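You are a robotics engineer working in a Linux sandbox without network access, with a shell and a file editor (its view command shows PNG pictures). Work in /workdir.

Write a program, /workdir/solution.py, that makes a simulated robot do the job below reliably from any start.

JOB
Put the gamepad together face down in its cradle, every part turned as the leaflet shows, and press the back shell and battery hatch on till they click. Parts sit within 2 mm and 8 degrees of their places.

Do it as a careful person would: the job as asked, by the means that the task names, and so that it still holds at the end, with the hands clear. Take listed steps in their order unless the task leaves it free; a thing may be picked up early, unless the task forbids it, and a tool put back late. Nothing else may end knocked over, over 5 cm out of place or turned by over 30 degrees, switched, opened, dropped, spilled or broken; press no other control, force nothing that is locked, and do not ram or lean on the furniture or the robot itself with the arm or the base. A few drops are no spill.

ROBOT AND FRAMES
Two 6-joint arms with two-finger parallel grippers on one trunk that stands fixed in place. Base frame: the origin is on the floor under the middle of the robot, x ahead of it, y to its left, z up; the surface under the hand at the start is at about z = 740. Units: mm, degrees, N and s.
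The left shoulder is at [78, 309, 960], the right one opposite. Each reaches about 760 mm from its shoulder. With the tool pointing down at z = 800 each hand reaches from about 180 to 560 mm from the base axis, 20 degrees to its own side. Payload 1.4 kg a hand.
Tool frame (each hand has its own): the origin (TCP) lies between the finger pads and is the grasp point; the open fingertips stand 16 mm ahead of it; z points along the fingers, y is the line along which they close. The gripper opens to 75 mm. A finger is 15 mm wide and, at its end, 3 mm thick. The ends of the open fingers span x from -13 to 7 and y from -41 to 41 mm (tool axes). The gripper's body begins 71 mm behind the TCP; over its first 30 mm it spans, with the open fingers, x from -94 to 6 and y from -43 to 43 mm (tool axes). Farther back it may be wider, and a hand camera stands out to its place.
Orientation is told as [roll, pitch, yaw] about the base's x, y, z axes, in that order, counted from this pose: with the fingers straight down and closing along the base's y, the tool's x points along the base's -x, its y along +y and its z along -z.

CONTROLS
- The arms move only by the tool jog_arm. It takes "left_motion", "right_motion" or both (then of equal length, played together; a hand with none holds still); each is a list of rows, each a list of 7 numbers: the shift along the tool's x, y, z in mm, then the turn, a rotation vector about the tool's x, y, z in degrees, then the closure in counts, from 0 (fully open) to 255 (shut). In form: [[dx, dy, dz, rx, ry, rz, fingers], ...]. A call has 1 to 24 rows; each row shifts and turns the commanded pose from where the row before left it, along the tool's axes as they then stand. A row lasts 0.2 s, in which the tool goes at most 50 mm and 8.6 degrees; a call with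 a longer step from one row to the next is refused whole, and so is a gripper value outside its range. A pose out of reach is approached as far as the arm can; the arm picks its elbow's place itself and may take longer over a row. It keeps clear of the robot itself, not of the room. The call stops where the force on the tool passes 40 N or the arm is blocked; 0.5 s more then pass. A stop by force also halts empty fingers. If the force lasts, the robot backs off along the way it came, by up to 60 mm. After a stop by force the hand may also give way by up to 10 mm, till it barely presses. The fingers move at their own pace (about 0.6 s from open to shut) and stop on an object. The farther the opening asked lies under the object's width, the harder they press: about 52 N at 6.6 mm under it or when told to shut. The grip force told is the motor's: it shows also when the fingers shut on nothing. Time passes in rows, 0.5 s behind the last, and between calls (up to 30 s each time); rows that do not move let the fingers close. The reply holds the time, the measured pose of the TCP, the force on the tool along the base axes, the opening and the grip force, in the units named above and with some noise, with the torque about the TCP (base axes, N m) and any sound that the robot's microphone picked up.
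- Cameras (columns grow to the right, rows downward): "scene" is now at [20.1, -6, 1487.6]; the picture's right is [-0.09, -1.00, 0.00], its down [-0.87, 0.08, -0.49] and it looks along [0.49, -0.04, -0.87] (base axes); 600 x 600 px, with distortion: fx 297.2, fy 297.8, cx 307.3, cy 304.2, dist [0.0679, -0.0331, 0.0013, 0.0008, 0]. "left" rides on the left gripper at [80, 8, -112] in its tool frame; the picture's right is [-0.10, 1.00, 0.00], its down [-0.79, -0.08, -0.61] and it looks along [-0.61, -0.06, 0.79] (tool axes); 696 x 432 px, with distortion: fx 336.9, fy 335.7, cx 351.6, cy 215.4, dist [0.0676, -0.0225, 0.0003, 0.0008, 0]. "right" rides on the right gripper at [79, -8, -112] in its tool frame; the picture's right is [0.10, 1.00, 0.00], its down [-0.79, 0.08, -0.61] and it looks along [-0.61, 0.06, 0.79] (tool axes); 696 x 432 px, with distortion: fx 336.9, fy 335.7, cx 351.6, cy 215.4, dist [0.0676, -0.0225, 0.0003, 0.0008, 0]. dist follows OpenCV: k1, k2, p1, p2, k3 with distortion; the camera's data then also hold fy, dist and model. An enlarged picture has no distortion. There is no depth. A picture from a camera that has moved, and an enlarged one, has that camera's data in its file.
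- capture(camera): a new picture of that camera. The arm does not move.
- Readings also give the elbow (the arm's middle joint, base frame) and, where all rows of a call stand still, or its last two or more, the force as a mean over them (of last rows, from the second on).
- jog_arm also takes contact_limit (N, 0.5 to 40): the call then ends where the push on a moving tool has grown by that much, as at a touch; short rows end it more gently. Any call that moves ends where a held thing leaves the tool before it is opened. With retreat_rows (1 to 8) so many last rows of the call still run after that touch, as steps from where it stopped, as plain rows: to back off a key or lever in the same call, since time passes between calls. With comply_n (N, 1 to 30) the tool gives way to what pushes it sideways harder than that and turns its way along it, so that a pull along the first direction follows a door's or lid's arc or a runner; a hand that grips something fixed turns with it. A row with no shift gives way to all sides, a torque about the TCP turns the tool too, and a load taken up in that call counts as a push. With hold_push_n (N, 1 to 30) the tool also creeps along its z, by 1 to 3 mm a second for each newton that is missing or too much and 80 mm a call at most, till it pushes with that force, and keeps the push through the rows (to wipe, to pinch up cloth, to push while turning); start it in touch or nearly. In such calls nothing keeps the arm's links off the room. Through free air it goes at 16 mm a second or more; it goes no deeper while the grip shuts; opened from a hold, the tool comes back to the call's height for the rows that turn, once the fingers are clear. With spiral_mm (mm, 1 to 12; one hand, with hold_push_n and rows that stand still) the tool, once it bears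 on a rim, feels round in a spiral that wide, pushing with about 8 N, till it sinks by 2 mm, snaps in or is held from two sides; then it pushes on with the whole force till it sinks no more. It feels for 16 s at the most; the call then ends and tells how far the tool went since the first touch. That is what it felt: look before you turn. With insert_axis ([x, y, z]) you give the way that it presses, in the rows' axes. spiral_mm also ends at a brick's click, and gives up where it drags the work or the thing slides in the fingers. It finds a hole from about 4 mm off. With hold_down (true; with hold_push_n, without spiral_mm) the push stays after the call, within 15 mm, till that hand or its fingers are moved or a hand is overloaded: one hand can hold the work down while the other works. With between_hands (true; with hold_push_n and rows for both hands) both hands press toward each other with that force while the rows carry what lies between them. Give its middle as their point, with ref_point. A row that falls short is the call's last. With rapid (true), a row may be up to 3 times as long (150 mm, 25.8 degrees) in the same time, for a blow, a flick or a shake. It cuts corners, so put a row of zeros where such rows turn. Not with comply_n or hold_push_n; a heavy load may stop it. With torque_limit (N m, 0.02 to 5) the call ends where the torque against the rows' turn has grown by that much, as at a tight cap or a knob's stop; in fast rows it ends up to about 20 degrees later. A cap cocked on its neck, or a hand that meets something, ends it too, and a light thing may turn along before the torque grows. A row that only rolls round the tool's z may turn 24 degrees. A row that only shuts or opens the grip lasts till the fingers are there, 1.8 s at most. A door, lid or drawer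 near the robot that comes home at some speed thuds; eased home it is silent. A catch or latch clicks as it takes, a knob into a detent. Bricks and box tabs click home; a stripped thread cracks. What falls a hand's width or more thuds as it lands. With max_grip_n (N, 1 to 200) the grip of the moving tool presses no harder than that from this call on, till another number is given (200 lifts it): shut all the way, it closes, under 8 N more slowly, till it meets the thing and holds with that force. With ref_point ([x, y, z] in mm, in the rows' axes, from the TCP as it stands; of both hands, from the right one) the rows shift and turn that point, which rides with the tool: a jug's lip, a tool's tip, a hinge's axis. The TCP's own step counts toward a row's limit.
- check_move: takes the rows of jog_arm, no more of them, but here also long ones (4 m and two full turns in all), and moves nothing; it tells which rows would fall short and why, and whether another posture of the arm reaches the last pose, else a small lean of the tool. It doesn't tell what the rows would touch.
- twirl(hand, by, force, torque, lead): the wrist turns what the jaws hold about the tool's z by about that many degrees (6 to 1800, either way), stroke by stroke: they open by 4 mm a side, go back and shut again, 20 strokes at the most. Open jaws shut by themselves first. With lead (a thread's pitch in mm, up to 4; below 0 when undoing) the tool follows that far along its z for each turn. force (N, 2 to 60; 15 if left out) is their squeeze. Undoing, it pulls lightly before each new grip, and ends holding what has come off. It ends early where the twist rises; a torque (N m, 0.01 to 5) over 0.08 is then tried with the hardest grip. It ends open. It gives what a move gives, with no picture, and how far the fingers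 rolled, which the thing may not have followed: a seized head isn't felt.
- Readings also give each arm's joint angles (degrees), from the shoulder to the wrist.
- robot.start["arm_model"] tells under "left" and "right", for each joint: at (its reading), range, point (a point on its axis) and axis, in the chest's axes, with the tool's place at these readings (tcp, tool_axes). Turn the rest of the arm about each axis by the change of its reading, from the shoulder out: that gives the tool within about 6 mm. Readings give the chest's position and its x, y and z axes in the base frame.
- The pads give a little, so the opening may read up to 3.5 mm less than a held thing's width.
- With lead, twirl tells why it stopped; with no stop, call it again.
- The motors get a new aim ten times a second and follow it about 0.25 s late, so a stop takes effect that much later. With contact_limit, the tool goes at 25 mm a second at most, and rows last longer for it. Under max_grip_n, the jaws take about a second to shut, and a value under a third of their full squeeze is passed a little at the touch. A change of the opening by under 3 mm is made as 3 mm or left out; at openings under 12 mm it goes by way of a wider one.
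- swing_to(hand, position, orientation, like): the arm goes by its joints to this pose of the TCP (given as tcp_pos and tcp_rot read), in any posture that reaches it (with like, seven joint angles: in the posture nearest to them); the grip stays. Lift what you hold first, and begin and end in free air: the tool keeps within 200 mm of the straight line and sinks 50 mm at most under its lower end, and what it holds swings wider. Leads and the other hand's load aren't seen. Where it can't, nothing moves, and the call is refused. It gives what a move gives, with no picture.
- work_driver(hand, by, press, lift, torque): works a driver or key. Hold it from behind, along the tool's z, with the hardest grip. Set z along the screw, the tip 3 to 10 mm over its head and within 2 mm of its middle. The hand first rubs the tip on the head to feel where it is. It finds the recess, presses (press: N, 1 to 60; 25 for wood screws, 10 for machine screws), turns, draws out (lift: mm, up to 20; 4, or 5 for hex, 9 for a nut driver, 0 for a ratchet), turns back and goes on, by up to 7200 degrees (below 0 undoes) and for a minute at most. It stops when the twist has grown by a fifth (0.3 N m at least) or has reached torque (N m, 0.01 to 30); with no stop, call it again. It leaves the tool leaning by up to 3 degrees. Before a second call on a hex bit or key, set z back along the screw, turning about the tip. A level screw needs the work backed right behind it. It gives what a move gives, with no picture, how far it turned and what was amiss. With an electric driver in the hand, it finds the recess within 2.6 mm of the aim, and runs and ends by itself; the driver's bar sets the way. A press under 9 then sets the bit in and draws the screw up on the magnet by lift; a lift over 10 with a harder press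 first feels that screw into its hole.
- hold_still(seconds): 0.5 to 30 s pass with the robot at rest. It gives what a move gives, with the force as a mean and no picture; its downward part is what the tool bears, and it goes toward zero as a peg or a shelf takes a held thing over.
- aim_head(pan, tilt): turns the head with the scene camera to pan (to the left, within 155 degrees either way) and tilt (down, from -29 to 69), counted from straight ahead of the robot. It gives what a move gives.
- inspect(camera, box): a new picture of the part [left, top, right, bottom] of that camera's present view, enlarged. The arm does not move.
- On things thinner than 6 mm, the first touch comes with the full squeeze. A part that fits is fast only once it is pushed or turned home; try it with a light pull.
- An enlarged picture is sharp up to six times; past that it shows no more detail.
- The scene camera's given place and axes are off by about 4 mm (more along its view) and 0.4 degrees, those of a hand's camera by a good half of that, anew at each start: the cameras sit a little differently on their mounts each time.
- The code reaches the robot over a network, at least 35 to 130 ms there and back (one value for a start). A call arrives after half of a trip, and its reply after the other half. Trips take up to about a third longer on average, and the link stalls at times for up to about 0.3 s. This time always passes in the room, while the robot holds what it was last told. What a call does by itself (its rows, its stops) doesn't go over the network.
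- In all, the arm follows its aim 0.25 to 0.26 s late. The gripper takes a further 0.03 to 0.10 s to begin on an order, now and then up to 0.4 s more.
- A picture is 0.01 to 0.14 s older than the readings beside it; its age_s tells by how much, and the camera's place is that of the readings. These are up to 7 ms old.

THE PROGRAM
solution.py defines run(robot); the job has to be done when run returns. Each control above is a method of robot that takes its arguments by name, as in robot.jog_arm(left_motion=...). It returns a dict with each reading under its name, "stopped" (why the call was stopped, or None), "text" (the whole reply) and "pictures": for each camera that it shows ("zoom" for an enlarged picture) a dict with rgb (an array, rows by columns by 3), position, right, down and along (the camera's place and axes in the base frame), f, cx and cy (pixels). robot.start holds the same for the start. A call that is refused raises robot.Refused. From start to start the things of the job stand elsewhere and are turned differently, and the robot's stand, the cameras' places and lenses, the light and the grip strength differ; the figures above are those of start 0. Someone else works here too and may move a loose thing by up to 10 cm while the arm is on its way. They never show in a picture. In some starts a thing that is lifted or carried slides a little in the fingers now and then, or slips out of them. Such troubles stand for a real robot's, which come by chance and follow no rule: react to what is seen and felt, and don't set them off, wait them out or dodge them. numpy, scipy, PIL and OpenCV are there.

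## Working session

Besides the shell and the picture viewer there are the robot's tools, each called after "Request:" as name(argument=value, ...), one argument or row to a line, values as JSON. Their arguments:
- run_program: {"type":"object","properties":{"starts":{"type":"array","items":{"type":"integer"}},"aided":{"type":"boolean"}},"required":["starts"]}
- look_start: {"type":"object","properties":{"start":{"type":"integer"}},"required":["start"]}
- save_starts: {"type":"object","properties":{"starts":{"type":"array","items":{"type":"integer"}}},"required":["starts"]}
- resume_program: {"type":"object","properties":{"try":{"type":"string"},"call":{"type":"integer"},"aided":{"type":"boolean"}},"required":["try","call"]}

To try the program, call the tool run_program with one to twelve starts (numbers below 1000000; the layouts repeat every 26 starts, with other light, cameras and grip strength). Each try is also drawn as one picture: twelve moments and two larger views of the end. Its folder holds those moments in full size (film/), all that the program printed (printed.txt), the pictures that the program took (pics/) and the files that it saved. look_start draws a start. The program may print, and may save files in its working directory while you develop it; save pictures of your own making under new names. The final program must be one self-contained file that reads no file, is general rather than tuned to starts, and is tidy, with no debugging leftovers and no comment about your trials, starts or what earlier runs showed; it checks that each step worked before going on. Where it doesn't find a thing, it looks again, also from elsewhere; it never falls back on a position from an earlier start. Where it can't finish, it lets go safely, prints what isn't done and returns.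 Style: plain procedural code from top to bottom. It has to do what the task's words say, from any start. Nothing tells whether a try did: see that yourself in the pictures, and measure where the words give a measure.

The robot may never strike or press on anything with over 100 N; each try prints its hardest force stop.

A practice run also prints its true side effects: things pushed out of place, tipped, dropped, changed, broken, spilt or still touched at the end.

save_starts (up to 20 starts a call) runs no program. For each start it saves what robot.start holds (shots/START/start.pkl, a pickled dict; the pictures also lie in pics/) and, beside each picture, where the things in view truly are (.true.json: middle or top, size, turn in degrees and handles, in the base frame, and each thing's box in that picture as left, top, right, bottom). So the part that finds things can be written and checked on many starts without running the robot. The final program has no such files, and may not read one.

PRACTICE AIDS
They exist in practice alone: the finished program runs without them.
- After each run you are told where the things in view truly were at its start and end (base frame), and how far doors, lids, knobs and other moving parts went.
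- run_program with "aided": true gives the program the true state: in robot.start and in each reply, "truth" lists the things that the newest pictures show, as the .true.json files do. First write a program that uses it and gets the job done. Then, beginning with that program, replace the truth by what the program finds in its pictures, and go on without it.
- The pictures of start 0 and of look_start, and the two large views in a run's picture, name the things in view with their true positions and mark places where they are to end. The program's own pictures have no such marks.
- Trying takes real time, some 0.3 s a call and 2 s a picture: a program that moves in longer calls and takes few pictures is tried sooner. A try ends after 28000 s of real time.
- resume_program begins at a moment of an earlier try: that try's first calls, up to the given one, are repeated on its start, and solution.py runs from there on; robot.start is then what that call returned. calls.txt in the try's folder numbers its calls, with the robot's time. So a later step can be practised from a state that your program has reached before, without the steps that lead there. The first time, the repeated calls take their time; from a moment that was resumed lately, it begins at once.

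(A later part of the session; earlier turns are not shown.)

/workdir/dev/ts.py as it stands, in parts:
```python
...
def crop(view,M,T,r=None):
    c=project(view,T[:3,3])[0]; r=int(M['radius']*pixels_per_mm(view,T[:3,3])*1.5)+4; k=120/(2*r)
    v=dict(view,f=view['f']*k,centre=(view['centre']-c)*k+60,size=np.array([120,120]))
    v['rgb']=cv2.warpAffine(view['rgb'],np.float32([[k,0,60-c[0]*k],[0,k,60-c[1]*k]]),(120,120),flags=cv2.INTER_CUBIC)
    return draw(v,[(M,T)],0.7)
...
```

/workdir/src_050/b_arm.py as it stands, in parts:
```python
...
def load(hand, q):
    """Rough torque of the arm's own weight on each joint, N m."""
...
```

Request:
run_program(
  starts=[70,71,72,73,74,75,77,78,79,80,81,82],
)

```text
start 70: the program ran to its end; ended at 1672 s after 911 calls; force stops 0; side effects: none; picture: runs/051_start70/film.png
truly, at the start (base frame, mm): pad button middle [363.0, 95.0, 757.0], turned 16.0 degrees; pad button middle [496.0, 140.0, 758.0], turned -26.0 degrees; home button middle [605.0, 79.0, 757.0], turned 66.0 degrees; pad button middle [441.0, 177.0, 757.0], turned 5.0 degrees; large contact pad middle [550.0, 195.0, 759.0], turned -82.0 degrees; shoulder button middle [545.0, -75.0, 756.0], turned 4.0 degrees; rumble motor middle [383.0, -338.0, 758.0], turned 142.0 degrees; menu button middle [583.0, 47.0, 757.0], turned -162.0 degrees; large contact pad middle [550.0, 125.0, 759.0], turned -102.0 degrees; shoulder button middle [624.0, 248.0, 756.0], turned -146.0 degrees; rumble motor middle [471.0, -288.0, 758.0], turned -58.0 degrees; direction pad middle [438.0, 237.0, 758.0], turned -151.0 degrees; small contact pad middle [615.0, 165.0, 759.0], turned -98.0 degrees; gamepad circuit board middle [600.0,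 -65.0, 760.0], turned -86.0 degrees; penlight cell middle [450.0, -180.0, 758.0], turned -90.0 degrees; penlight cell middle [492.0, -180.0, 758.0], turned 90.0 degrees
truly, at the end (base frame, mm): pad button middle [473.0, 29.0, 759.0], turned -97.0 degrees; pad button middle [461.0, 16.0, 759.0], turned -116.0 degrees; home button middle [482.0, -30.0, 759.0], turned 89.0 degrees; pad button middle [486.0, 16.0, 759.0], turned -11.0 degrees; shoulder button middle [503.0, 11.0, 765.0], turned -90.0 degrees; menu button middle [467.0, -18.0, 759.0], turned -91.0 degrees; large contact pad middle [474.0, 16.0, 768.0], turned -91.0 degrees; direction pad middle [473.0, -76.0, 759.0], turned 179.0 degrees; gamepad circuit board middle [469.0, -30.0, 774.0], turned -91.0 degrees; gamepad back shell middle [453.0, -30.0, 779.0], turned -91.0 degrees; battery hatch middle [471.0, -30.0, 790.0], turned 89.0 degrees; purple small plug middle [603.0, 427.0, 749.0], turned 90.0 degrees; green small plug middle [602.0, 503.0, 749.0], turned 90.0 degrees; red flat plug middle [612.0, 465.0, 749.0], turned 90.0 degrees

start 71: the program ran to its end; ended at 1616 s after 890 calls; force stops 0; side effects: none; picture: runs/051_start71/film.png
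truly, at the start (base frame, mm): pad button middle [316.0, 75.0, 757.0], turned -51.0 degrees; pad button middle [373.0, 205.0, 757.0], turned -77.0 degrees; pad button middle [494.0, -195.0, 757.0], turned 30.0 degrees; home button middle [490.0, -228.0, 757.0], turned 10.0 degrees; pad button middle [544.0, 203.0, 757.0], turned -15.0 degrees; menu button middle [311.0, -68.0, 757.0], turned 152.0 degrees; large contact pad middle [500.0, 145.0, 759.0], turned -82.0 degrees; shoulder button middle [436.0, 31.0, 756.0], turned -53.0 degrees; rumble motor middle [333.0, -310.0, 758.0], turned 63.0 degrees; menu button middle [401.0, 215.0, 757.0], turned 42.0 degrees; large contact pad middle [500.0, 75.0, 759.0], turned -102.0 degrees; shoulder button middle [509.0, 192.0, 756.0], turned -18.0 degrees; rumble motor middle [364.0, -394.0, 758.0], turned 132.0 degrees; direction pad middle [419.0, 138.0, 757.0], turned 97.0 degrees; small contact pad middle [565.0, 115.0, 759.0], turned -98.0 degrees; gamepad circuit board middle [550.0, -115.0, 760.0], turned -86.0 degrees
truly, at the end (base frame, mm): pad button middle [422.0, -20.0, 759.0], turned -62.0 degrees; pad button middle [422.0, -46.0, 759.0], turned 137.0 degrees; large contact pad middle [423.0, -124.0, 768.0], turned 1.0 degrees; shoulder button middle [453.0, -37.0, 765.0], turned -88.0 degrees; menu button middle [417.0, -90.0, 759.0], turned -89.0 degrees; large contact pad middle [422.0, -33.0, 768.0], turned -89.0 degrees; shoulder button middle [454.0, -119.0, 765.0], turned -89.0 degrees; direction pad middle [424.0, -125.0, 759.0], turned 91.0 degrees; gamepad circuit board middle [419.0, -79.0, 774.0], turned -89.0 degrees; gamepad back shell middle [403.0, -79.0, 779.0], turned -89.0 degrees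; battery hatch middle [421.0, -79.0, 790.0], turned 91.0 degrees; green small plug middle [552.0, 453.0, 749.0], turned 90.0 degrees; purple small plug middle [553.0, 377.0, 749.0], turned 90.0 degrees; red flat plug middle [562.0, 415.0, 749.0], turned 90.0 degrees; gamepad front shell middle [403.0, -79.0, 767.0], turned -89.0 degrees; blue flat plug middle [564.0, 339.0, 749.0], turned 90.0 degrees

start 72: the program ran to its end; ended at 1739 s after 986 calls; force stops 0; side effects: none; picture: runs/051_start72/film.png
truly, at the start (base frame, mm): pad button middle [619.0, 245.0, 747.0], turned -152.0 degrees; pad button middle [297.0, 78.0, 746.0], turned 78.0 degrees; pad button middle [526.0, 122.0, 757.0], turned 127.0 degrees; pad button middle [489.0, 73.0, 757.0], turned -12.0 degrees; large contact pad middle [500.0, 245.0, 759.0], turned -82.0 degrees; shoulder button middle [481.0, 1.0, 756.0], turned -51.0 degrees; rumble motor middle [327.0, -150.0, 758.0], turned -7.0 degrees; menu button middle [553.0, 84.0, 757.0], turned -122.0 degrees; large contact pad middle [500.0, 175.0, 759.0], turned -102.0 degrees; shoulder button middle [568.0, 276.0, 756.0], turned 112.0 degrees; rumble motor middle [395.0, -305.0, 758.0], turned -13.0 degrees; direction pad middle [427.0, 315.0, 757.0], turned -104.0 degrees; small contact pad middle [565.0, 215.0, 759.0], turned -98.0 degrees; gamepad circuit board middle [550.0, -15.0, 760.0], turned -86.0 degrees; penlight cell middle [400.0, -130.0, 758.0], turned -90.0 degrees; penlight cell middle [442.0, -130.0, 758.0], turned 90.0 degrees
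truly, at the end (base frame, mm): pad button middle [409.0, 66.0, 759.0], turned -42.0 degrees; pad button middle [435.0, 66.0, 759.0], turned 151.0 degrees; shoulder button middle [453.0, 62.0, 765.0], turned -91.0 degrees; menu button middle [417.0, 31.0, 759.0], turned 90.0 degrees; large contact pad middle [423.0, 66.0, 768.0], turned 0.0 degrees; gamepad circuit board middle [419.0, 20.0, 774.0], turned -90.0 degrees; gamepad back shell middle [403.0, 20.0, 779.0], turned -90.0 degrees; battery hatch middle [421.0, 20.0, 790.0], turned -90.0 degrees; purple small plug middle [553.0, 477.0, 749.0], turned 90.0 degrees; yellow small plug middle [556.0, 401.0, 749.0], turned 90.0 degrees; blue flat plug middle [563.0, 439.0, 749.0], turned 90.0 degrees; red flat plug middle [561.0, 515.0, 749.0], turned 90.0 degrees; green small plug middle [552.0, 553.0, 749.0], turned 90.0 degrees

start 73: the program ran to its end; ended at 1808 s after 941 calls; force stops 0; side effects: none; picture: runs/051_start73/film.png
truly, at the start (base frame, mm): pad button middle [247.0, 153.0, 747.0], turned 151.0 degrees; pad button middle [301.0, 281.0, 756.0], turned 174.0 degrees; pad button middle [491.0, 142.0, 757.0], turned 75.0 degrees; home button middle [434.0, 62.0, 757.0], turned 29.0 degrees; pad button middle [355.0, -49.0, 756.0], turned 10.0 degrees; menu button middle [567.0, 257.0, 747.0], turned -178.0 degrees; large contact pad middle [450.0, 295.0, 759.0], turned -82.0 degrees; shoulder button middle [542.0, 211.0, 756.0], turned 18.0 degrees; rumble motor middle [572.0, 16.0, 749.0], turned 126.0 degrees; menu button middle [427.0, 147.0, 757.0], turned 91.0 degrees; large contact pad middle [450.0, 225.0, 759.0], turned -102.0 degrees; shoulder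 button middle [513.0, 322.0, 756.0], turned -13.0 degrees; rumble motor middle [574.0, -41.0, 749.0], turned 150.0 degrees; direction pad middle [353.0, 340.0, 757.0], turned 30.0 degrees; small contact pad middle [515.0, 265.0, 759.0], turned -98.0 degrees; gamepad circuit board middle [500.0, 35.0, 760.0], turned -86.0 degrees
truly, at the end (base frame, mm): pad button middle [372.0, 104.0, 759.0], turned 116.0 degrees; pad button middle [359.0, 116.0, 759.0], turned 64.0 degrees; home button middle [381.0, 71.0, 759.0], turned -147.0 degrees; pad button middle [385.0, 117.0, 759.0], turned 26.0 degrees; large contact pad middle [373.0, 25.0, 768.0], turned -89.0 degrees; shoulder button middle [402.0, 113.0, 765.0], turned -90.0 degrees; rumble motor middle [325.0, 133.0, 767.0], turned -89.0 degrees; menu button middle [366.0, 82.0, 759.0], turned 93.0 degrees; large contact pad middle [372.0, 117.0, 768.0], turned -89.0 degrees; shoulder button middle [403.0, 30.0, 765.0], turned -90.0 degrees; rumble motor middle [327.0, 7.0, 767.0], turned -89.0 degrees; direction pad middle [373.0, 25.0, 759.0], turned -89.0 degrees; small contact pad middle [375.0, 70.0, 768.0], turned -89.0 degrees; gamepad circuit board middle [369.0, 70.0, 774.0], turned -89.0 degrees; penlight cell middle [362.0, 71.0, 788.0], turned 91.0 degrees; penlight cell middle [379.0, 71.0, 788.0], turned -89.0 degrees

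start 74: the program ran to its end; ended at 1474 s after 789 calls; force stops 0; side effects: none; picture: runs/051_start74/film.png
truly, at the start (base frame, mm): pad button middle [361.0, 281.0, 756.0], turned -171.0 degrees; pad button middle [371.0, 340.0, 757.0], turned -63.0 degrees; pad button middle [549.0, 366.0, 757.0], turned 56.0 degrees; home button middle [412.0, 189.0, 758.0], turned -51.0 degrees; pad button middle [508.0, 163.0, 757.0], turned 99.0 degrees; menu button middle [313.0, 171.0, 757.0], turned -65.0 degrees; large contact pad middle [500.0, 295.0, 759.0], turned -82.0 degrees; shoulder button middle [499.0, 132.0, 756.0], turned -24.0 degrees; rumble motor middle [424.0, -261.0, 758.0], turned 112.0 degrees; menu button middle [454.0, 362.0, 757.0], turned -15.0 degrees; large contact pad middle [500.0, 225.0, 759.0], turned -102.0 degrees; shoulder button middle [578.0, 319.0, 756.0], turned 54.0 degrees; rumble motor middle [354.0, -260.0, 758.0], turned 152.0 degrees; direction pad middle [407.0, 282.0, 757.0], turned 75.0 degrees; small contact pad middle [565.0, 265.0, 759.0], turned -98.0 degrees; gamepad circuit board middle [550.0, 35.0, 760.0], turned -86.0 degrees
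truly, at the end (base frame, mm): pad button middle [422.0, 129.0, 759.0], turned 11.0 degrees; pad button middle [422.0, 104.0, 759.0], turned -5.0 degrees; pad button middle [409.0, 116.0, 759.0], turned 7.0 degrees; home button middle [431.0, 71.0, 759.0], turned 60.0 degrees; pad button middle [435.0, 117.0, 759.0], turned 99.0 degrees; menu button middle [417.0, 82.0, 759.0], turned -89.0 degrees; shoulder button middle [453.0, 112.0, 765.0], turned -90.0 degrees; menu button middle [417.0, 60.0, 759.0], turned -89.0 degrees; large contact pad middle [423.0, 117.0, 768.0], turned -179.0 degrees; shoulder button middle [454.0, 30.0, 765.0], turned -89.0 degrees; direction pad middle [424.0, 24.0, 759.0], turned 91.0 degrees; gamepad circuit board middle [419.0, 71.0, 774.0], turned -89.0 degrees; penlight cell middle [429.0, 70.0, 788.0], turned -89.0 degrees; gamepad back shell middle [403.0, 70.0, 779.0], turned -89.0 degrees; battery hatch middle [421.0, 71.0, 790.0], turned 91.0 degrees; yellow small plug middle [556.0, 451.0, 749.0], turned 90.0 degrees

start 75: the program ran to its end; ended at 1753 s after 923 calls; force stops 0; side effects: none; picture: runs/051_start75/film.png
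truly, at the start (base frame, mm): pad button middle [414.0, 361.0, 757.0], turned 100.0 degrees; pad button middle [651.0, 220.0, 757.0], turned -33.0 degrees; pad button middle [526.0, 2.0, 757.0], turned -177.0 degrees; home button middle [628.0, 352.0, 757.0], turned 164.0 degrees; pad button middle [560.0, 353.0, 757.0], turned -125.0 degrees; menu button middle [370.0, 222.0, 754.0], turned -89.0 degrees; large contact pad middle [550.0, 295.0, 759.0], turned -82.0 degrees; shoulder button middle [521.0, 358.0, 756.0], turned -85.0 degrees; rumble motor middle [460.0, -262.0, 758.0], turned -26.0 degrees; menu button middle [639.0, 136.0, 757.0], turned -176.0 degrees; large contact pad middle [550.0, 225.0, 759.0], turned -102.0 degrees; shoulder button middle [548.0, -91.0, 756.0], turned -128.0 degrees; rumble motor middle [397.0, -114.0, 758.0], turned -105.0 degrees; direction pad middle [493.0, 305.0, 757.0], turned -75.0 degrees; small contact pad middle [615.0, 265.0, 759.0], turned -98.0 degrees; gamepad circuit board middle [600.0, 35.0, 760.0], turned -86.0 degrees
truly, at the end (base frame, mm): pad button middle [472.0, 129.0, 759.0], turned 82.0 degrees; pad button middle [472.0, 103.0, 759.0], turned 7.0 degrees; pad button middle [459.0, 116.0, 759.0], turned 165.0 degrees; home button middle [482.0, 70.0, 759.0], turned -4.0 degrees; pad button middle [485.0, 116.0, 759.0], turned -175.0 degrees; menu button middle [466.0, 82.0, 759.0], turned 91.0 degrees; large contact pad middle [474.0, 25.0, 768.0], turned -89.0 degrees; shoulder button middle [504.0, 30.0, 765.0], turned -90.0 degrees; menu button middle [467.0, 59.0, 759.0], turned 92.0 degrees; large contact pad middle [472.0, 116.0, 768.0], turned 1.0 degrees; shoulder button middle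 [503.0, 112.0, 765.0], turned -92.0 degrees; rumble motor middle [425.0, 133.0, 767.0], turned -90.0 degrees; direction pad middle [474.0, 24.0, 759.0], turned -179.0 degrees; small contact pad middle [474.0, 70.0, 768.0], turned -89.0 degrees; gamepad circuit board middle [469.0, 70.0, 774.0], turned -89.0 degrees; penlight cell middle [479.0, 71.0, 788.0], turned -89.0 degrees

start 77: the program ran to its end; ended at 1653 s after 913 calls; force stops 0; side effects: none; picture: runs/051_start77/film.png
truly, at the start (base frame, mm): pad button middle [364.0, 283.0, 757.0], turned 112.0 degrees; pad button middle [684.0, 387.0, 747.0], turned -97.0 degrees; pad button middle [534.0, 231.0, 757.0], turned 107.0 degrees; home button middle [546.0, 82.0, 757.0], turned 172.0 degrees; pad button middle [617.0, 361.0, 757.0], turned 60.0 degrees; menu button middle [392.0, 331.0, 757.0], turned -21.0 degrees; large contact pad middle [550.0, 345.0, 759.0], turned -82.0 degrees; shoulder button middle [564.0, 219.0, 756.0], turned -93.0 degrees; rumble motor middle [420.0, -201.0, 758.0], turned -86.0 degrees; menu button middle [612.0, 394.0, 757.0], turned 160.0 degrees; large contact pad middle [550.0, 275.0, 759.0], turned -102.0 degrees; shoulder button middle [539.0, 153.0, 756.0], turned 169.0 degrees; rumble motor middle [379.0, -21.0, 758.0], turned -177.0 degrees; direction pad middle [493.0, 355.0, 757.0], turned -75.0 degrees; small contact pad middle [615.0, 315.0, 759.0], turned -98.0 degrees; gamepad circuit board middle [600.0, 85.0, 760.0], turned -86.0 degrees
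truly, at the end (base frame, mm): pad button middle [474.0, 178.0, 759.0], turned 129.0 degrees; pad button middle [473.0, 153.0, 759.0], turned -2.0 degrees; pad button middle [460.0, 165.0, 759.0], turned 81.0 degrees; home button middle [482.0, 119.0, 759.0], turned 102.0 degrees; pad button middle [486.0, 166.0, 759.0], turned -165.0 degrees; menu button middle [467.0, 131.0, 759.0], turned -90.0 degrees; large contact pad middle [472.0, 73.0, 768.0], turned -91.0 degrees; shoulder button middle [503.0, 78.0, 765.0], turned -92.0 degrees; menu button middle [467.0, 108.0, 759.0], turned 89.0 degrees; large contact pad middle [474.0, 165.0, 768.0], turned 0.0 degrees; shoulder button middle [504.0, 160.0, 765.0], turned -90.0 degrees; rumble motor middle [427.0, 183.0, 767.0], turned -90.0 degrees; direction pad middle [472.0, 73.0, 759.0], turned -91.0 degrees; small contact pad middle [474.0, 119.0, 768.0], turned -90.0 degrees; gamepad circuit board middle [469.0, 119.0, 774.0], turned -91.0 degrees; penlight cell middle [462.0, 120.0, 788.0], turned 89.0 degrees

start 78: the program ran to its end; ended at 1745 s after 939 calls; force stops 0; side effects: none; picture: runs/051_start78/film.png
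truly, at the start (base frame, mm): pad button middle [373.0, 71.0, 757.0], turned -142.0 degrees; pad button middle [369.0, 248.0, 757.0], turned 126.0 degrees; pad button middle [615.0, 226.0, 757.0], turned 110.0 degrees; home button middle [534.0, -22.0, 757.0], turned 7.0 degrees; pad button middle [505.0, 213.0, 757.0], turned -84.0 degrees; large contact pad middle [550.0, 195.0, 759.0], turned -82.0 degrees; shoulder button middle [637.0, 255.0, 756.0], turned -3.0 degrees; rumble motor middle [397.0, -166.0, 758.0], turned -80.0 degrees; menu button middle [434.0, 247.0, 757.0], turned 6.0 degrees; large contact pad middle [550.0, 125.0, 759.0], turned -102.0 degrees; shoulder button middle [603.0, 87.0, 756.0], turned 79.0 degrees; rumble motor middle [377.0, -230.0, 758.0], turned -138.0 degrees; direction pad middle [510.0, 254.0, 757.0], turned 42.0 degrees; small contact pad middle [615.0, 165.0, 759.0], turned -98.0 degrees; gamepad circuit board middle [600.0, -65.0, 760.0], turned -86.0 degrees; penlight cell middle [444.0, -201.0, 760.0], turned 96.0 degrees
truly, at the end (base frame, mm): pad button middle [472.0, 29.0, 759.0], turned -96.0 degrees; pad button middle [472.0, 3.0, 759.0], turned 170.0 degrees; home button middle [482.0, -30.0, 759.0], turned -25.0 degrees; shoulder button middle [504.0, -71.0, 765.0], turned -91.0 degrees; menu button middle [467.0, -42.0, 759.0], turned -89.0 degrees; gamepad circuit board middle [469.0, -30.0, 774.0], turned -89.0 degrees; penlight cell middle [480.0, -30.0, 788.0], turned -89.0 degrees; gamepad back shell middle [453.0, -30.0, 779.0], turned -89.0 degrees; battery hatch middle [471.0, -30.0, 790.0], turned 91.0 degrees; purple small plug middle [603.0, 427.0, 749.0], turned 90.0 degrees; green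 small plug middle [602.0, 503.0, 749.0], turned 90.0 degrees; red flat plug middle [612.0, 465.0, 749.0], turned 90.0 degrees; yellow small plug middle [606.0, 351.0, 749.0], turned 90.0 degrees; blue flat plug middle [614.0, 389.0, 749.0], turned 90.0 degrees

start 79: the program ran to its end; ended at 3038 s after 1721 calls; force stops 0; side effects: none; picture: runs/051_start79/film.png
truly, at the start (base frame, mm): pad button middle [586.0, 118.0, 747.0], turned 38.0 degrees; pad button middle [399.0, 84.0, 757.0], turned -153.0 degrees; home button middle [354.0, 84.0, 757.0], turned 43.0 degrees; pad button middle [429.0, 12.0, 757.0], turned -105.0 degrees; large contact pad middle [450.0, 195.0, 759.0], turned -82.0 degrees; shoulder button middle [383.0, 243.0, 756.0], turned 55.0 degrees; rumble motor middle [582.0, -113.0, 748.0], turned -54.0 degrees; menu button middle [414.0, 251.0, 757.0], turned -81.0 degrees; large contact pad middle [450.0, 125.0, 759.0], turned -102.0 degrees; shoulder button middle [484.0, 248.0, 756.0], turned 164.0 degrees; rumble motor middle [302.0, -333.0, 758.0], turned 5.0 degrees; direction pad middle [437.0, 49.0, 757.0], turned 88.0 degrees; small contact pad middle [515.0, 165.0, 759.0], turned -98.0 degrees; gamepad circuit board middle [500.0, -65.0, 760.0], turned -86.0 degrees; penlight cell middle [344.0, -163.0, 760.0], turned 12.0 degrees; penlight cell middle [392.0, -180.0, 758.0], turned 90.0 degrees
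truly, at the end (base frame, mm): pad button middle [369.0, 40.0, 759.0], turned 12.0 degrees; pad button middle [356.0, 27.0, 759.0], turned 148.0 degrees; home button middle [378.0, -19.0, 759.0], turned -5.0 degrees; pad button middle [382.0, 27.0, 759.0], turned -111.0 degrees; large contact pad middle [370.0, -65.0, 768.0], turned 0.0 degrees; shoulder button middle [399.0, 21.0, 765.0], turned -90.0 degrees; rumble motor middle [323.0, 39.0, 769.0], turned -85.0 degrees; menu button middle [364.0, -31.0, 759.0], turned -90.0 degrees; large contact pad middle [370.0, 27.0, 768.0], turned 0.0 degrees; shoulder button middle [399.0, -61.0, 765.0], turned -88.0 degrees; rumble motor middle [323.0, -86.0, 770.0], turned -84.0 degrees; direction pad middle [370.0, -66.0, 759.0], turned 0.0 degrees; small contact pad middle [370.0, -19.0, 768.0], turned -90.0 degrees; gamepad circuit board middle [365.0, -20.0, 774.0], turned -91.0 degrees; penlight cell middle [340.0, -152.0, 760.0], turned 13.0 degrees; penlight cell middle [388.0, -170.0, 758.0], turned 90.0 degrees
Stopped: the back shell could not be fitted. Not fitted: back shell, cell, cell, hatch.

start 80: the program ran to its end; ended at 1600 s after 854 calls; force stops 0; side effects: none; picture: runs/051_start80/film.png
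truly, at the start (base frame, mm): pad button middle [243.0, 246.0, 747.0], turned 119.0 degrees; pad button middle [282.0, 138.0, 757.0], turned 91.0 degrees; pad button middle [406.0, 256.0, 757.0], turned -1.0 degrees; home button middle [464.0, 154.0, 757.0], turned 130.0 degrees; pad button middle [430.0, 122.0, 757.0], turned 1.0 degrees; menu button middle [312.0, 352.0, 757.0], turned 51.0 degrees; large contact pad middle [450.0, 295.0, 759.0], turned -82.0 degrees; shoulder button middle [442.0, 27.0, 756.0], turned 80.0 degrees; rumble motor middle [273.0, -152.0, 758.0], turned 5.0 degrees; menu button middle [457.0, 351.0, 757.0], turned -67.0 degrees; large contact pad middle [450.0, 225.0, 759.0], turned -102.0 degrees; shoulder button middle [495.0, 204.0, 756.0], turned 83.0 degrees; rumble motor middle [472.0, -148.0, 758.0], turned 105.0 degrees; direction pad middle [395.0, 338.0, 757.0], turned 22.0 degrees; small contact pad middle [515.0, 265.0, 759.0], turned -98.0 degrees; gamepad circuit board middle [500.0, 35.0, 760.0], turned -86.0 degrees
truly, at the end (base frame, mm): pad button middle [371.0, 129.0, 759.0], turned -19.0 degrees; pad button middle [373.0, 103.0, 759.0], turned 147.0 degrees; pad button middle [359.0, 115.0, 759.0], turned 56.0 degrees; home button middle [381.0, 70.0, 759.0], turned 75.0 degrees; pad button middle [385.0, 117.0, 759.0], turned -9.0 degrees; menu button middle [366.0, 81.0, 759.0], turned -88.0 degrees; large contact pad middle [373.0, 24.0, 768.0], turned 2.0 degrees; shoulder button middle [402.0, 111.0, 765.0], turned -88.0 degrees; rumble motor middle [325.0, 132.0, 767.0], turned -89.0 degrees; menu button middle [367.0, 59.0, 759.0], turned -88.0 degrees; large contact pad middle [372.0, 116.0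, 768.0], turned -178.0 degrees; shoulder button middle [403.0, 30.0, 765.0], turned -90.0 degrees; rumble motor middle [327.0, 6.0, 767.0], turned -89.0 degrees; direction pad middle [374.0, 24.0, 759.0], turned -89.0 degrees; small contact pad middle [374.0, 70.0, 768.0], turned -88.0 degrees; gamepad circuit board middle [369.0, 70.0, 774.0], turned -89.0 degrees

start 81: the program ran to its end; ended at 1597 s after 851 calls; force stops 0; side effects: none; picture: runs/051_start81/film.png
truly, at the start (base frame, mm): pad button middle [361.0, 226.0, 757.0], turned 25.0 degrees; pad button middle [361.0, -4.0, 757.0], turned 169.0 degrees; pad button middle [604.0, 254.0, 757.0], turned -22.0 degrees; home button middle [492.0, 248.0, 757.0], turned -164.0 degrees; pad button middle [457.0, 247.0, 757.0], turned -177.0 degrees; menu button middle [417.0, 246.0, 757.0], turned 93.0 degrees; large contact pad middle [550.0, 195.0, 759.0], turned -82.0 degrees; shoulder button middle [603.0, 95.0, 756.0], turned 111.0 degrees; rumble motor middle [428.0, -333.0, 758.0], turned 30.0 degrees; menu button middle [445.0, 210.0, 759.0], turned -90.0 degrees; large contact pad middle [550.0, 125.0, 759.0], turned -102.0 degrees; shoulder button middle [585.0, 34.0, 756.0], turned -125.0 degrees; rumble motor middle [378.0, -237.0, 758.0], turned 4.0 degrees; direction pad middle [539.0, 266.0, 757.0], turned 4.0 degrees; small contact pad middle [615.0, 165.0, 759.0], turned -98.0 degrees; gamepad circuit board middle [600.0, -65.0, 760.0], turned -86.0 degrees
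truly, at the end (base frame, mm): pad button middle [472.0, 30.0, 759.0], turned 64.0 degrees; pad button middle [473.0, 4.0, 759.0], turned -81.0 degrees; pad button middle [485.0, 17.0, 759.0], turned 66.0 degrees; menu button middle [466.0, -40.0, 759.0], turned -89.0 degrees; menu button middle [467.0, -18.0, 759.0], turned -90.0 degrees; large contact pad middle [472.0, 17.0, 768.0], turned -89.0 degrees; shoulder button middle [502.0, 13.0, 765.0], turned -90.0 degrees; gamepad circuit board middle [469.0, -30.0, 774.0], turned -89.0 degrees; penlight cell middle [461.0, -30.0, 788.0], turned 91.0 degrees; gamepad back shell middle [453.0, -29.0, 779.0], turned -89.0 degrees; battery hatch middle [471.0, -29.0, 790.0], turned -89.0 degrees; purple small plug middle [603.0, 427.0, 749.0], turned 90.0 degrees; green small plug middle [602.0, 503.0, 749.0], turned 90.0 degrees; red flat plug middle [612.0, 465.0, 749.0], turned 90.0 degrees; yellow small plug middle [606.0, 351.0, 749.0], turned 90.0 degrees; blue flat plug middle [614.0, 389.0, 749.0], turned 90.0 degrees

start 82: the program ran to its end; ended at 1859 s after 978 calls; force stops 0; side effects: none; picture: runs/051_start82/film.png
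truly, at the start (base frame, mm): pad button middle [344.0, -67.0, 747.0], turned -74.0 degrees; pad button middle [343.0, 166.0, 747.0], turned 120.0 degrees; pad button middle [537.0, -51.0, 757.0], turned -70.0 degrees; home button middle [618.0, -28.0, 757.0], turned 178.0 degrees; pad button middle [536.0, -15.0, 757.0], turned 106.0 degrees; menu button middle [411.0, 195.0, 757.0], turned 127.0 degrees; large contact pad middle [550.0, 145.0, 759.0], turned -82.0 degrees; shoulder button middle [531.0, 214.0, 756.0], turned -76.0 degrees; rumble motor middle [384.0, -262.0, 758.0], turned 16.0 degrees; menu button middle [623.0, 174.0, 757.0], turned -25.0 degrees; large contact pad middle [550.0, 75.0, 759.0], turned -102.0 degrees; shoulder button middle [620.0, 62.0, 756.0], turned -157.0 degrees; rumble motor middle [489.0, -301.0, 758.0], turned -165.0 degrees; direction pad middle [577.0, 211.0, 757.0], turned 64.0 degrees; small contact pad middle [615.0, 115.0, 759.0], turned -98.0 degrees; gamepad circuit board middle [600.0, -115.0, 760.0], turned -86.0 degrees
truly, at the end (base frame, mm): pad button middle [472.0, -47.0, 759.0], turned 105.0 degrees; pad button middle [460.0, -35.0, 759.0], turned -67.0 degrees; home button middle [482.0, -80.0, 759.0], turned 132.0 degrees; pad button middle [486.0, -34.0, 759.0], turned 132.0 degrees; menu button middle [467.0, -69.0, 759.0], turned 90.0 degrees; large contact pad middle [472.0, -127.0, 768.0], turned 0.0 degrees; large contact pad middle [473.0, -35.0, 768.0], turned -90.0 degrees; shoulder button middle [503.0, -39.0, 765.0], turned -89.0 degrees; gamepad circuit board middle [469.0, -80.0, 774.0], turned -90.0 degrees; gamepad back shell middle [453.0, -80.0, 779.0], turned -90.0 degrees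; battery hatch middle [471.0, -80.0, 790.0], turned -90.0 degrees; gamepad front shell middle [453.0, -80.0, 767.0], turned -90.0 degrees; green small plug middle [602.0, 453.0, 749.0], turned 90.0 degrees; purple small plug middle [603.0, 377.0, 749.0], turned 90.0 degrees; red flat plug middle [612.0, 415.0, 749.0], turned 90.0 degrees
```

```bash
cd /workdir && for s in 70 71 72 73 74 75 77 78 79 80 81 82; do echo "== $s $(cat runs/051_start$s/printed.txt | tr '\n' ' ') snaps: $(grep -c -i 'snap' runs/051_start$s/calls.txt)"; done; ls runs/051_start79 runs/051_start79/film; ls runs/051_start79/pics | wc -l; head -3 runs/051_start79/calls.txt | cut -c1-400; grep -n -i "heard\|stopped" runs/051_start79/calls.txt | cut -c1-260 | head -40
```

```text
== 70  snaps: 0
== 71  snaps: 0
== 72  snaps: 0
== 73  snaps: 0
== 74  snaps: 0
== 75  snaps: 0
== 77  snaps: 0
== 78  snaps: 0
== 79 Stopped: the back shell could not be fitted. Not fitted: back shell, cell, cell, hatch.  snaps: 0
== 80  snaps: 0
== 81  snaps: 0
== 82  snaps: 0
runs/051_start79:
calls.txt
film
film.png
pics
printed.txt
solution.py

runs/051_start79/film:
00_0s.png
01_62s.png
02_144s.png
03_309s.png
04_475s.png
05_729s.png
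06_1008s.png
07_1243s.png
08_1529s.png
09_2091s.png
10_2572s.png
11_3038s.png
786
1 4.5 s jog_arm
2 7.5 s jog_arm
3 7.6 s inspect
```

View /workdir/runs/051_start79/film.png

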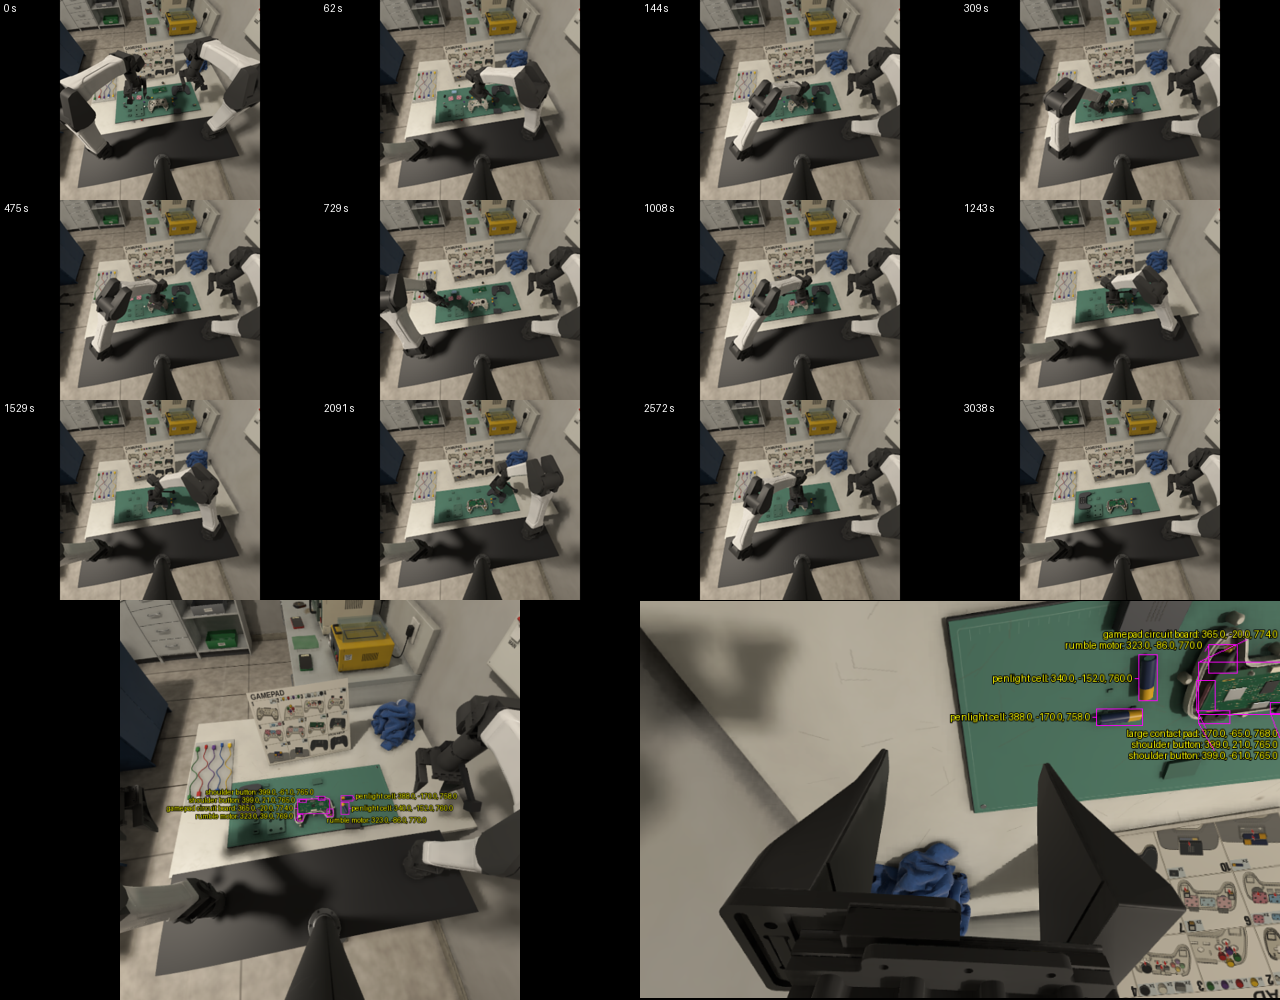

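```bash
cd /workdir && python3 - <<'E'
from PIL import Image, ImageDraw
S=[70,71,72,73,74,75,77,78,80,81,82]
W=Image.new('RGB',(4*420,3*300))
for i,s in enumerate(S):
    im=Image.open(f'runs/051_start{s}/film.png').crop((860,600,1280,900))
    ImageDraw.Draw(im).text((5,5),str(s),fill='red')
    W.paste(im,((i%4)*420,(i//4)*300))
W.save('pics/m.png')
E
ls runs/051_start79/pics | sed -n '1,6p;380,400p'; for s in 73 75 77 80; do ls runs/051_start$s/pics | tail -4; done
```

```text
000_left.json
000_left.png
000_right.json
000_right.png
000_scene.json
000_scene.png
1708_zoom.png
1713_zoom.json
1713_zoom.png
1716_zoom.json
1716_zoom.png
1722_zoom.json
1722_zoom.png
1732_zoom.json
1732_zoom.png
1735_zoom.json
1735_zoom.png
1741_zoom.json
1741_zoom.png
1749_zoom.json
1749_zoom.png
1752_zoom.json
1752_zoom.png
1758_zoom.json
1758_zoom.png
1768_zoom.json
1768_zoom.png
977_zoom.json
977_zoom.png
985_zoom.json
985_zoom.png
965_zoom.json
965_zoom.png
969_zoom.json
969_zoom.png
946_zoom.json
946_zoom.png
957_zoom.json
957_zoom.png
896_zoom.json
896_zoom.png
901_zoom.json
901_zoom.png
```

View /workdir/pics/m.png

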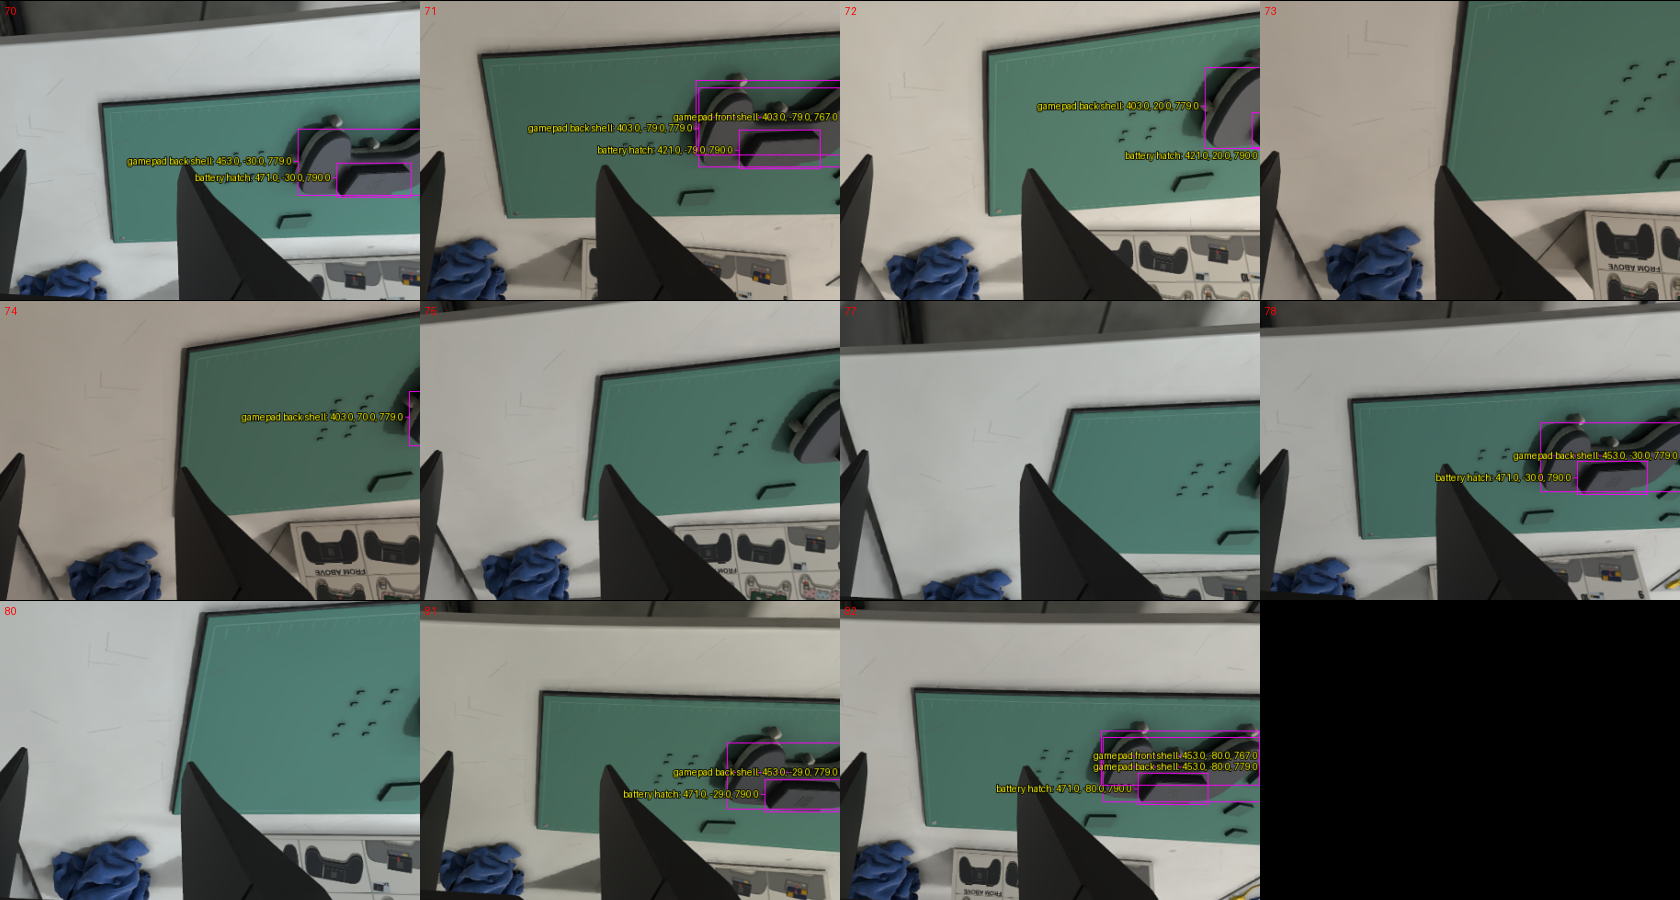

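```bash
cd /workdir && python3 - <<'E'
from PIL import Image, ImageDraw
import glob
S=[73,75,77,80]
W=Image.new('RGB',(4*400,800))
for i,s in enumerate(S):
    im=Image.open(f'runs/051_start{s}/film.png').crop((120,600,520,1000))
    ImageDraw.Draw(im).text((5,5),str(s),fill='red')
    W.paste(im,(i*400,0))
    f=sorted(glob.glob(f'runs/051_start{s}/film/*.png'))[-1]
    im=Image.open(f); print(im.size)
    w,h=im.size
    W.paste(im.crop((int(w*.33),int(h*.36),int(w*.63),int(h*.66))).resize((400,400),Image.LANCZOS),(i*400,400))
W.save('pics/m.png')
E
python3 - <<'E'
import json,glob,re
fs=sorted(glob.glob('/workdir/runs/051_start79/pics/*.json'),key=lambda f:int(re.findall(r'/(\d+)_',f)[-1]))
print(len(fs)); print(json.load(open(fs[200])))
E
```

```text
(640, 400)
(640, 400)
(640, 400)
(640, 400)
393
{'position': [372.9, -111.6, 918.5], 'right': [-0.9877, -0.1275, -0.0907], 'down': [-0.1528, 0.6606, 0.7351], 'along': [-0.0338, 0.7398, -0.672], 'f': 497.7, 'cx': 342.4, 'cy': 312.1, 'age_s': 0.02}
```

View /workdir/pics/m.png

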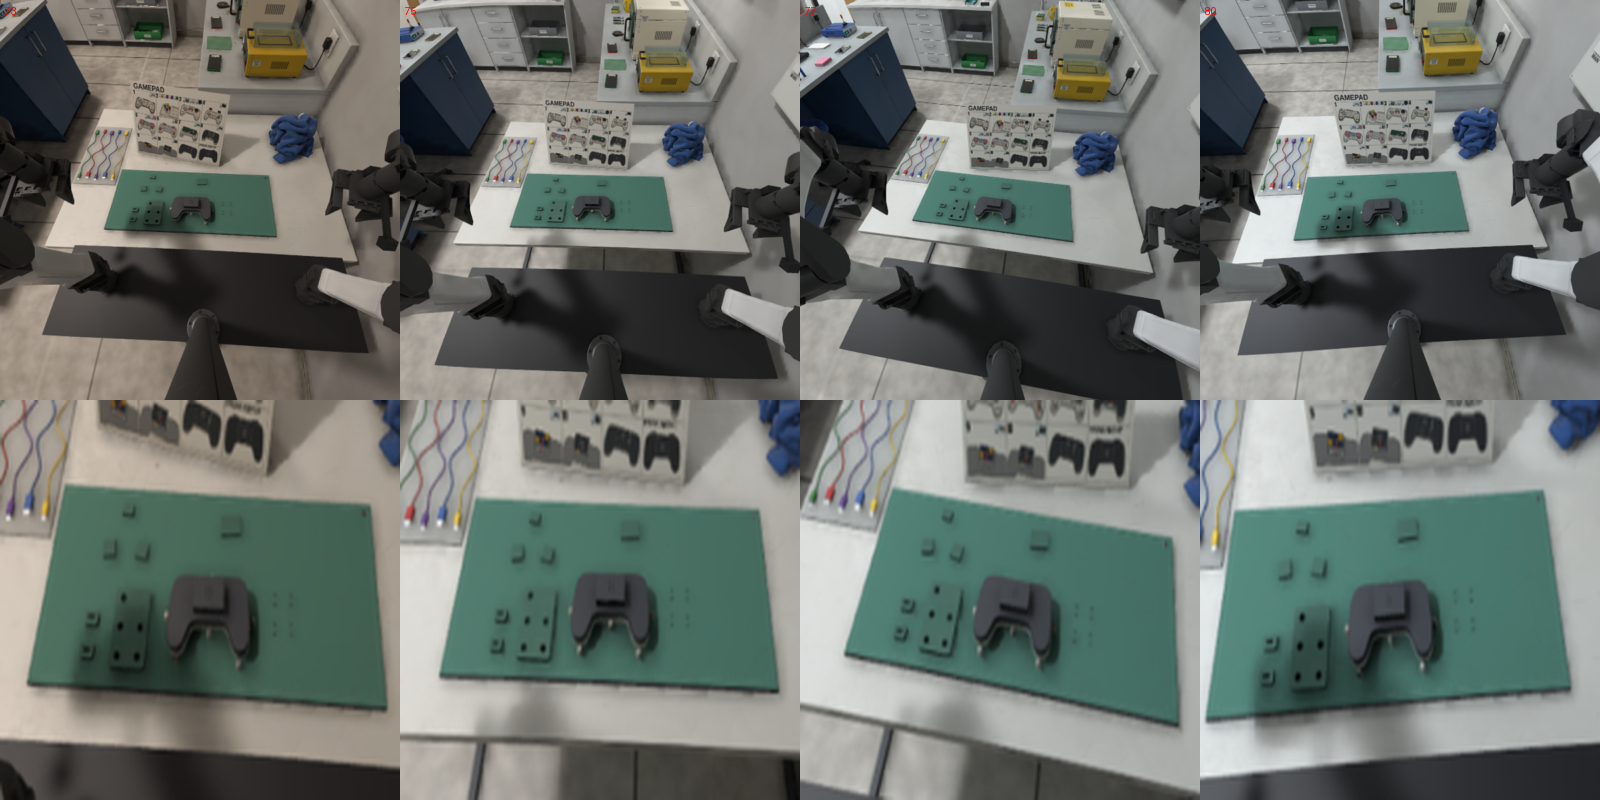

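```bash
cd /workdir && cat > dev/mraw.py <<'E'
import sys,glob,re
from PIL import Image, ImageDraw
run,a,b,cols,size=sys.argv[1],int(sys.argv[2]),int(sys.argv[3]),int(sys.argv[4]),int(sys.argv[5])
num=lambda f:int(re.findall(r'/(\d+)_[a-z]+\.png',f)[-1])
fs=[f for f in sorted(glob.glob(f'/workdir/runs/{run}/pics/*.png'),key=num) if a<=num(f)<=b]
rows=(len(fs)+cols-1)//cols
W=Image.new('RGB',(cols*size,rows*size))
for i,f in enumerate(fs):
    im=Image.open(f).convert('RGB'); im.thumbnail((size,size))
    ImageDraw.Draw(im).text((3,3),str(num(f)),fill='red')
    W.paste(im,((i%cols)*size,(i//cols)*size))
W.save('/workdir/pics/m.png'); print(len(fs))
E
python3 dev/mraw.py 051_start79 640 900 10 170; awk 'NR%50==0' runs/051_start79/calls.txt | tr '\n' ';'
```

```text
56
50 105.5 s inspect;100 195.6 s inspect;150 323.3 s jog_arm;200 407.1 s jog_arm;250 499.6 s jog_arm;300 586.3 s inspect;350 679.0 s jog_arm;400 770.4 s jog_arm;450 867.4 s jog_arm;500 953.6 s inspect;550 1050.5 s jog_arm;600 1150.8 s jog_arm;650 1242.8 s jog_arm;700 1331.7 s jog_arm;750 1432.4 s jog_arm;800 1506.9 s jog_arm;850 1591.8 s inspect;900 1681.6 s jog_arm;950 1759.2 s jog_arm;1000 1836.7 s jog_arm;1050 1928.3 s jog_arm;1100 2002.7 s inspect;1150 2084.7 s inspect;1200 2167.8 s jog_arm;1250 2244.0 s jog_arm;1300 2331.6 s inspect;1350 2408.2 s inspect;1400 2512.7 s jog_arm;1450 2586.6 s jog_arm;1500 2668.6 s jog_arm;1550 2761.2 s jog_arm;1600 2848.8 s jog_arm;1650 2930.5 s jog_arm;1700 3001.7 s jog_arm;
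```

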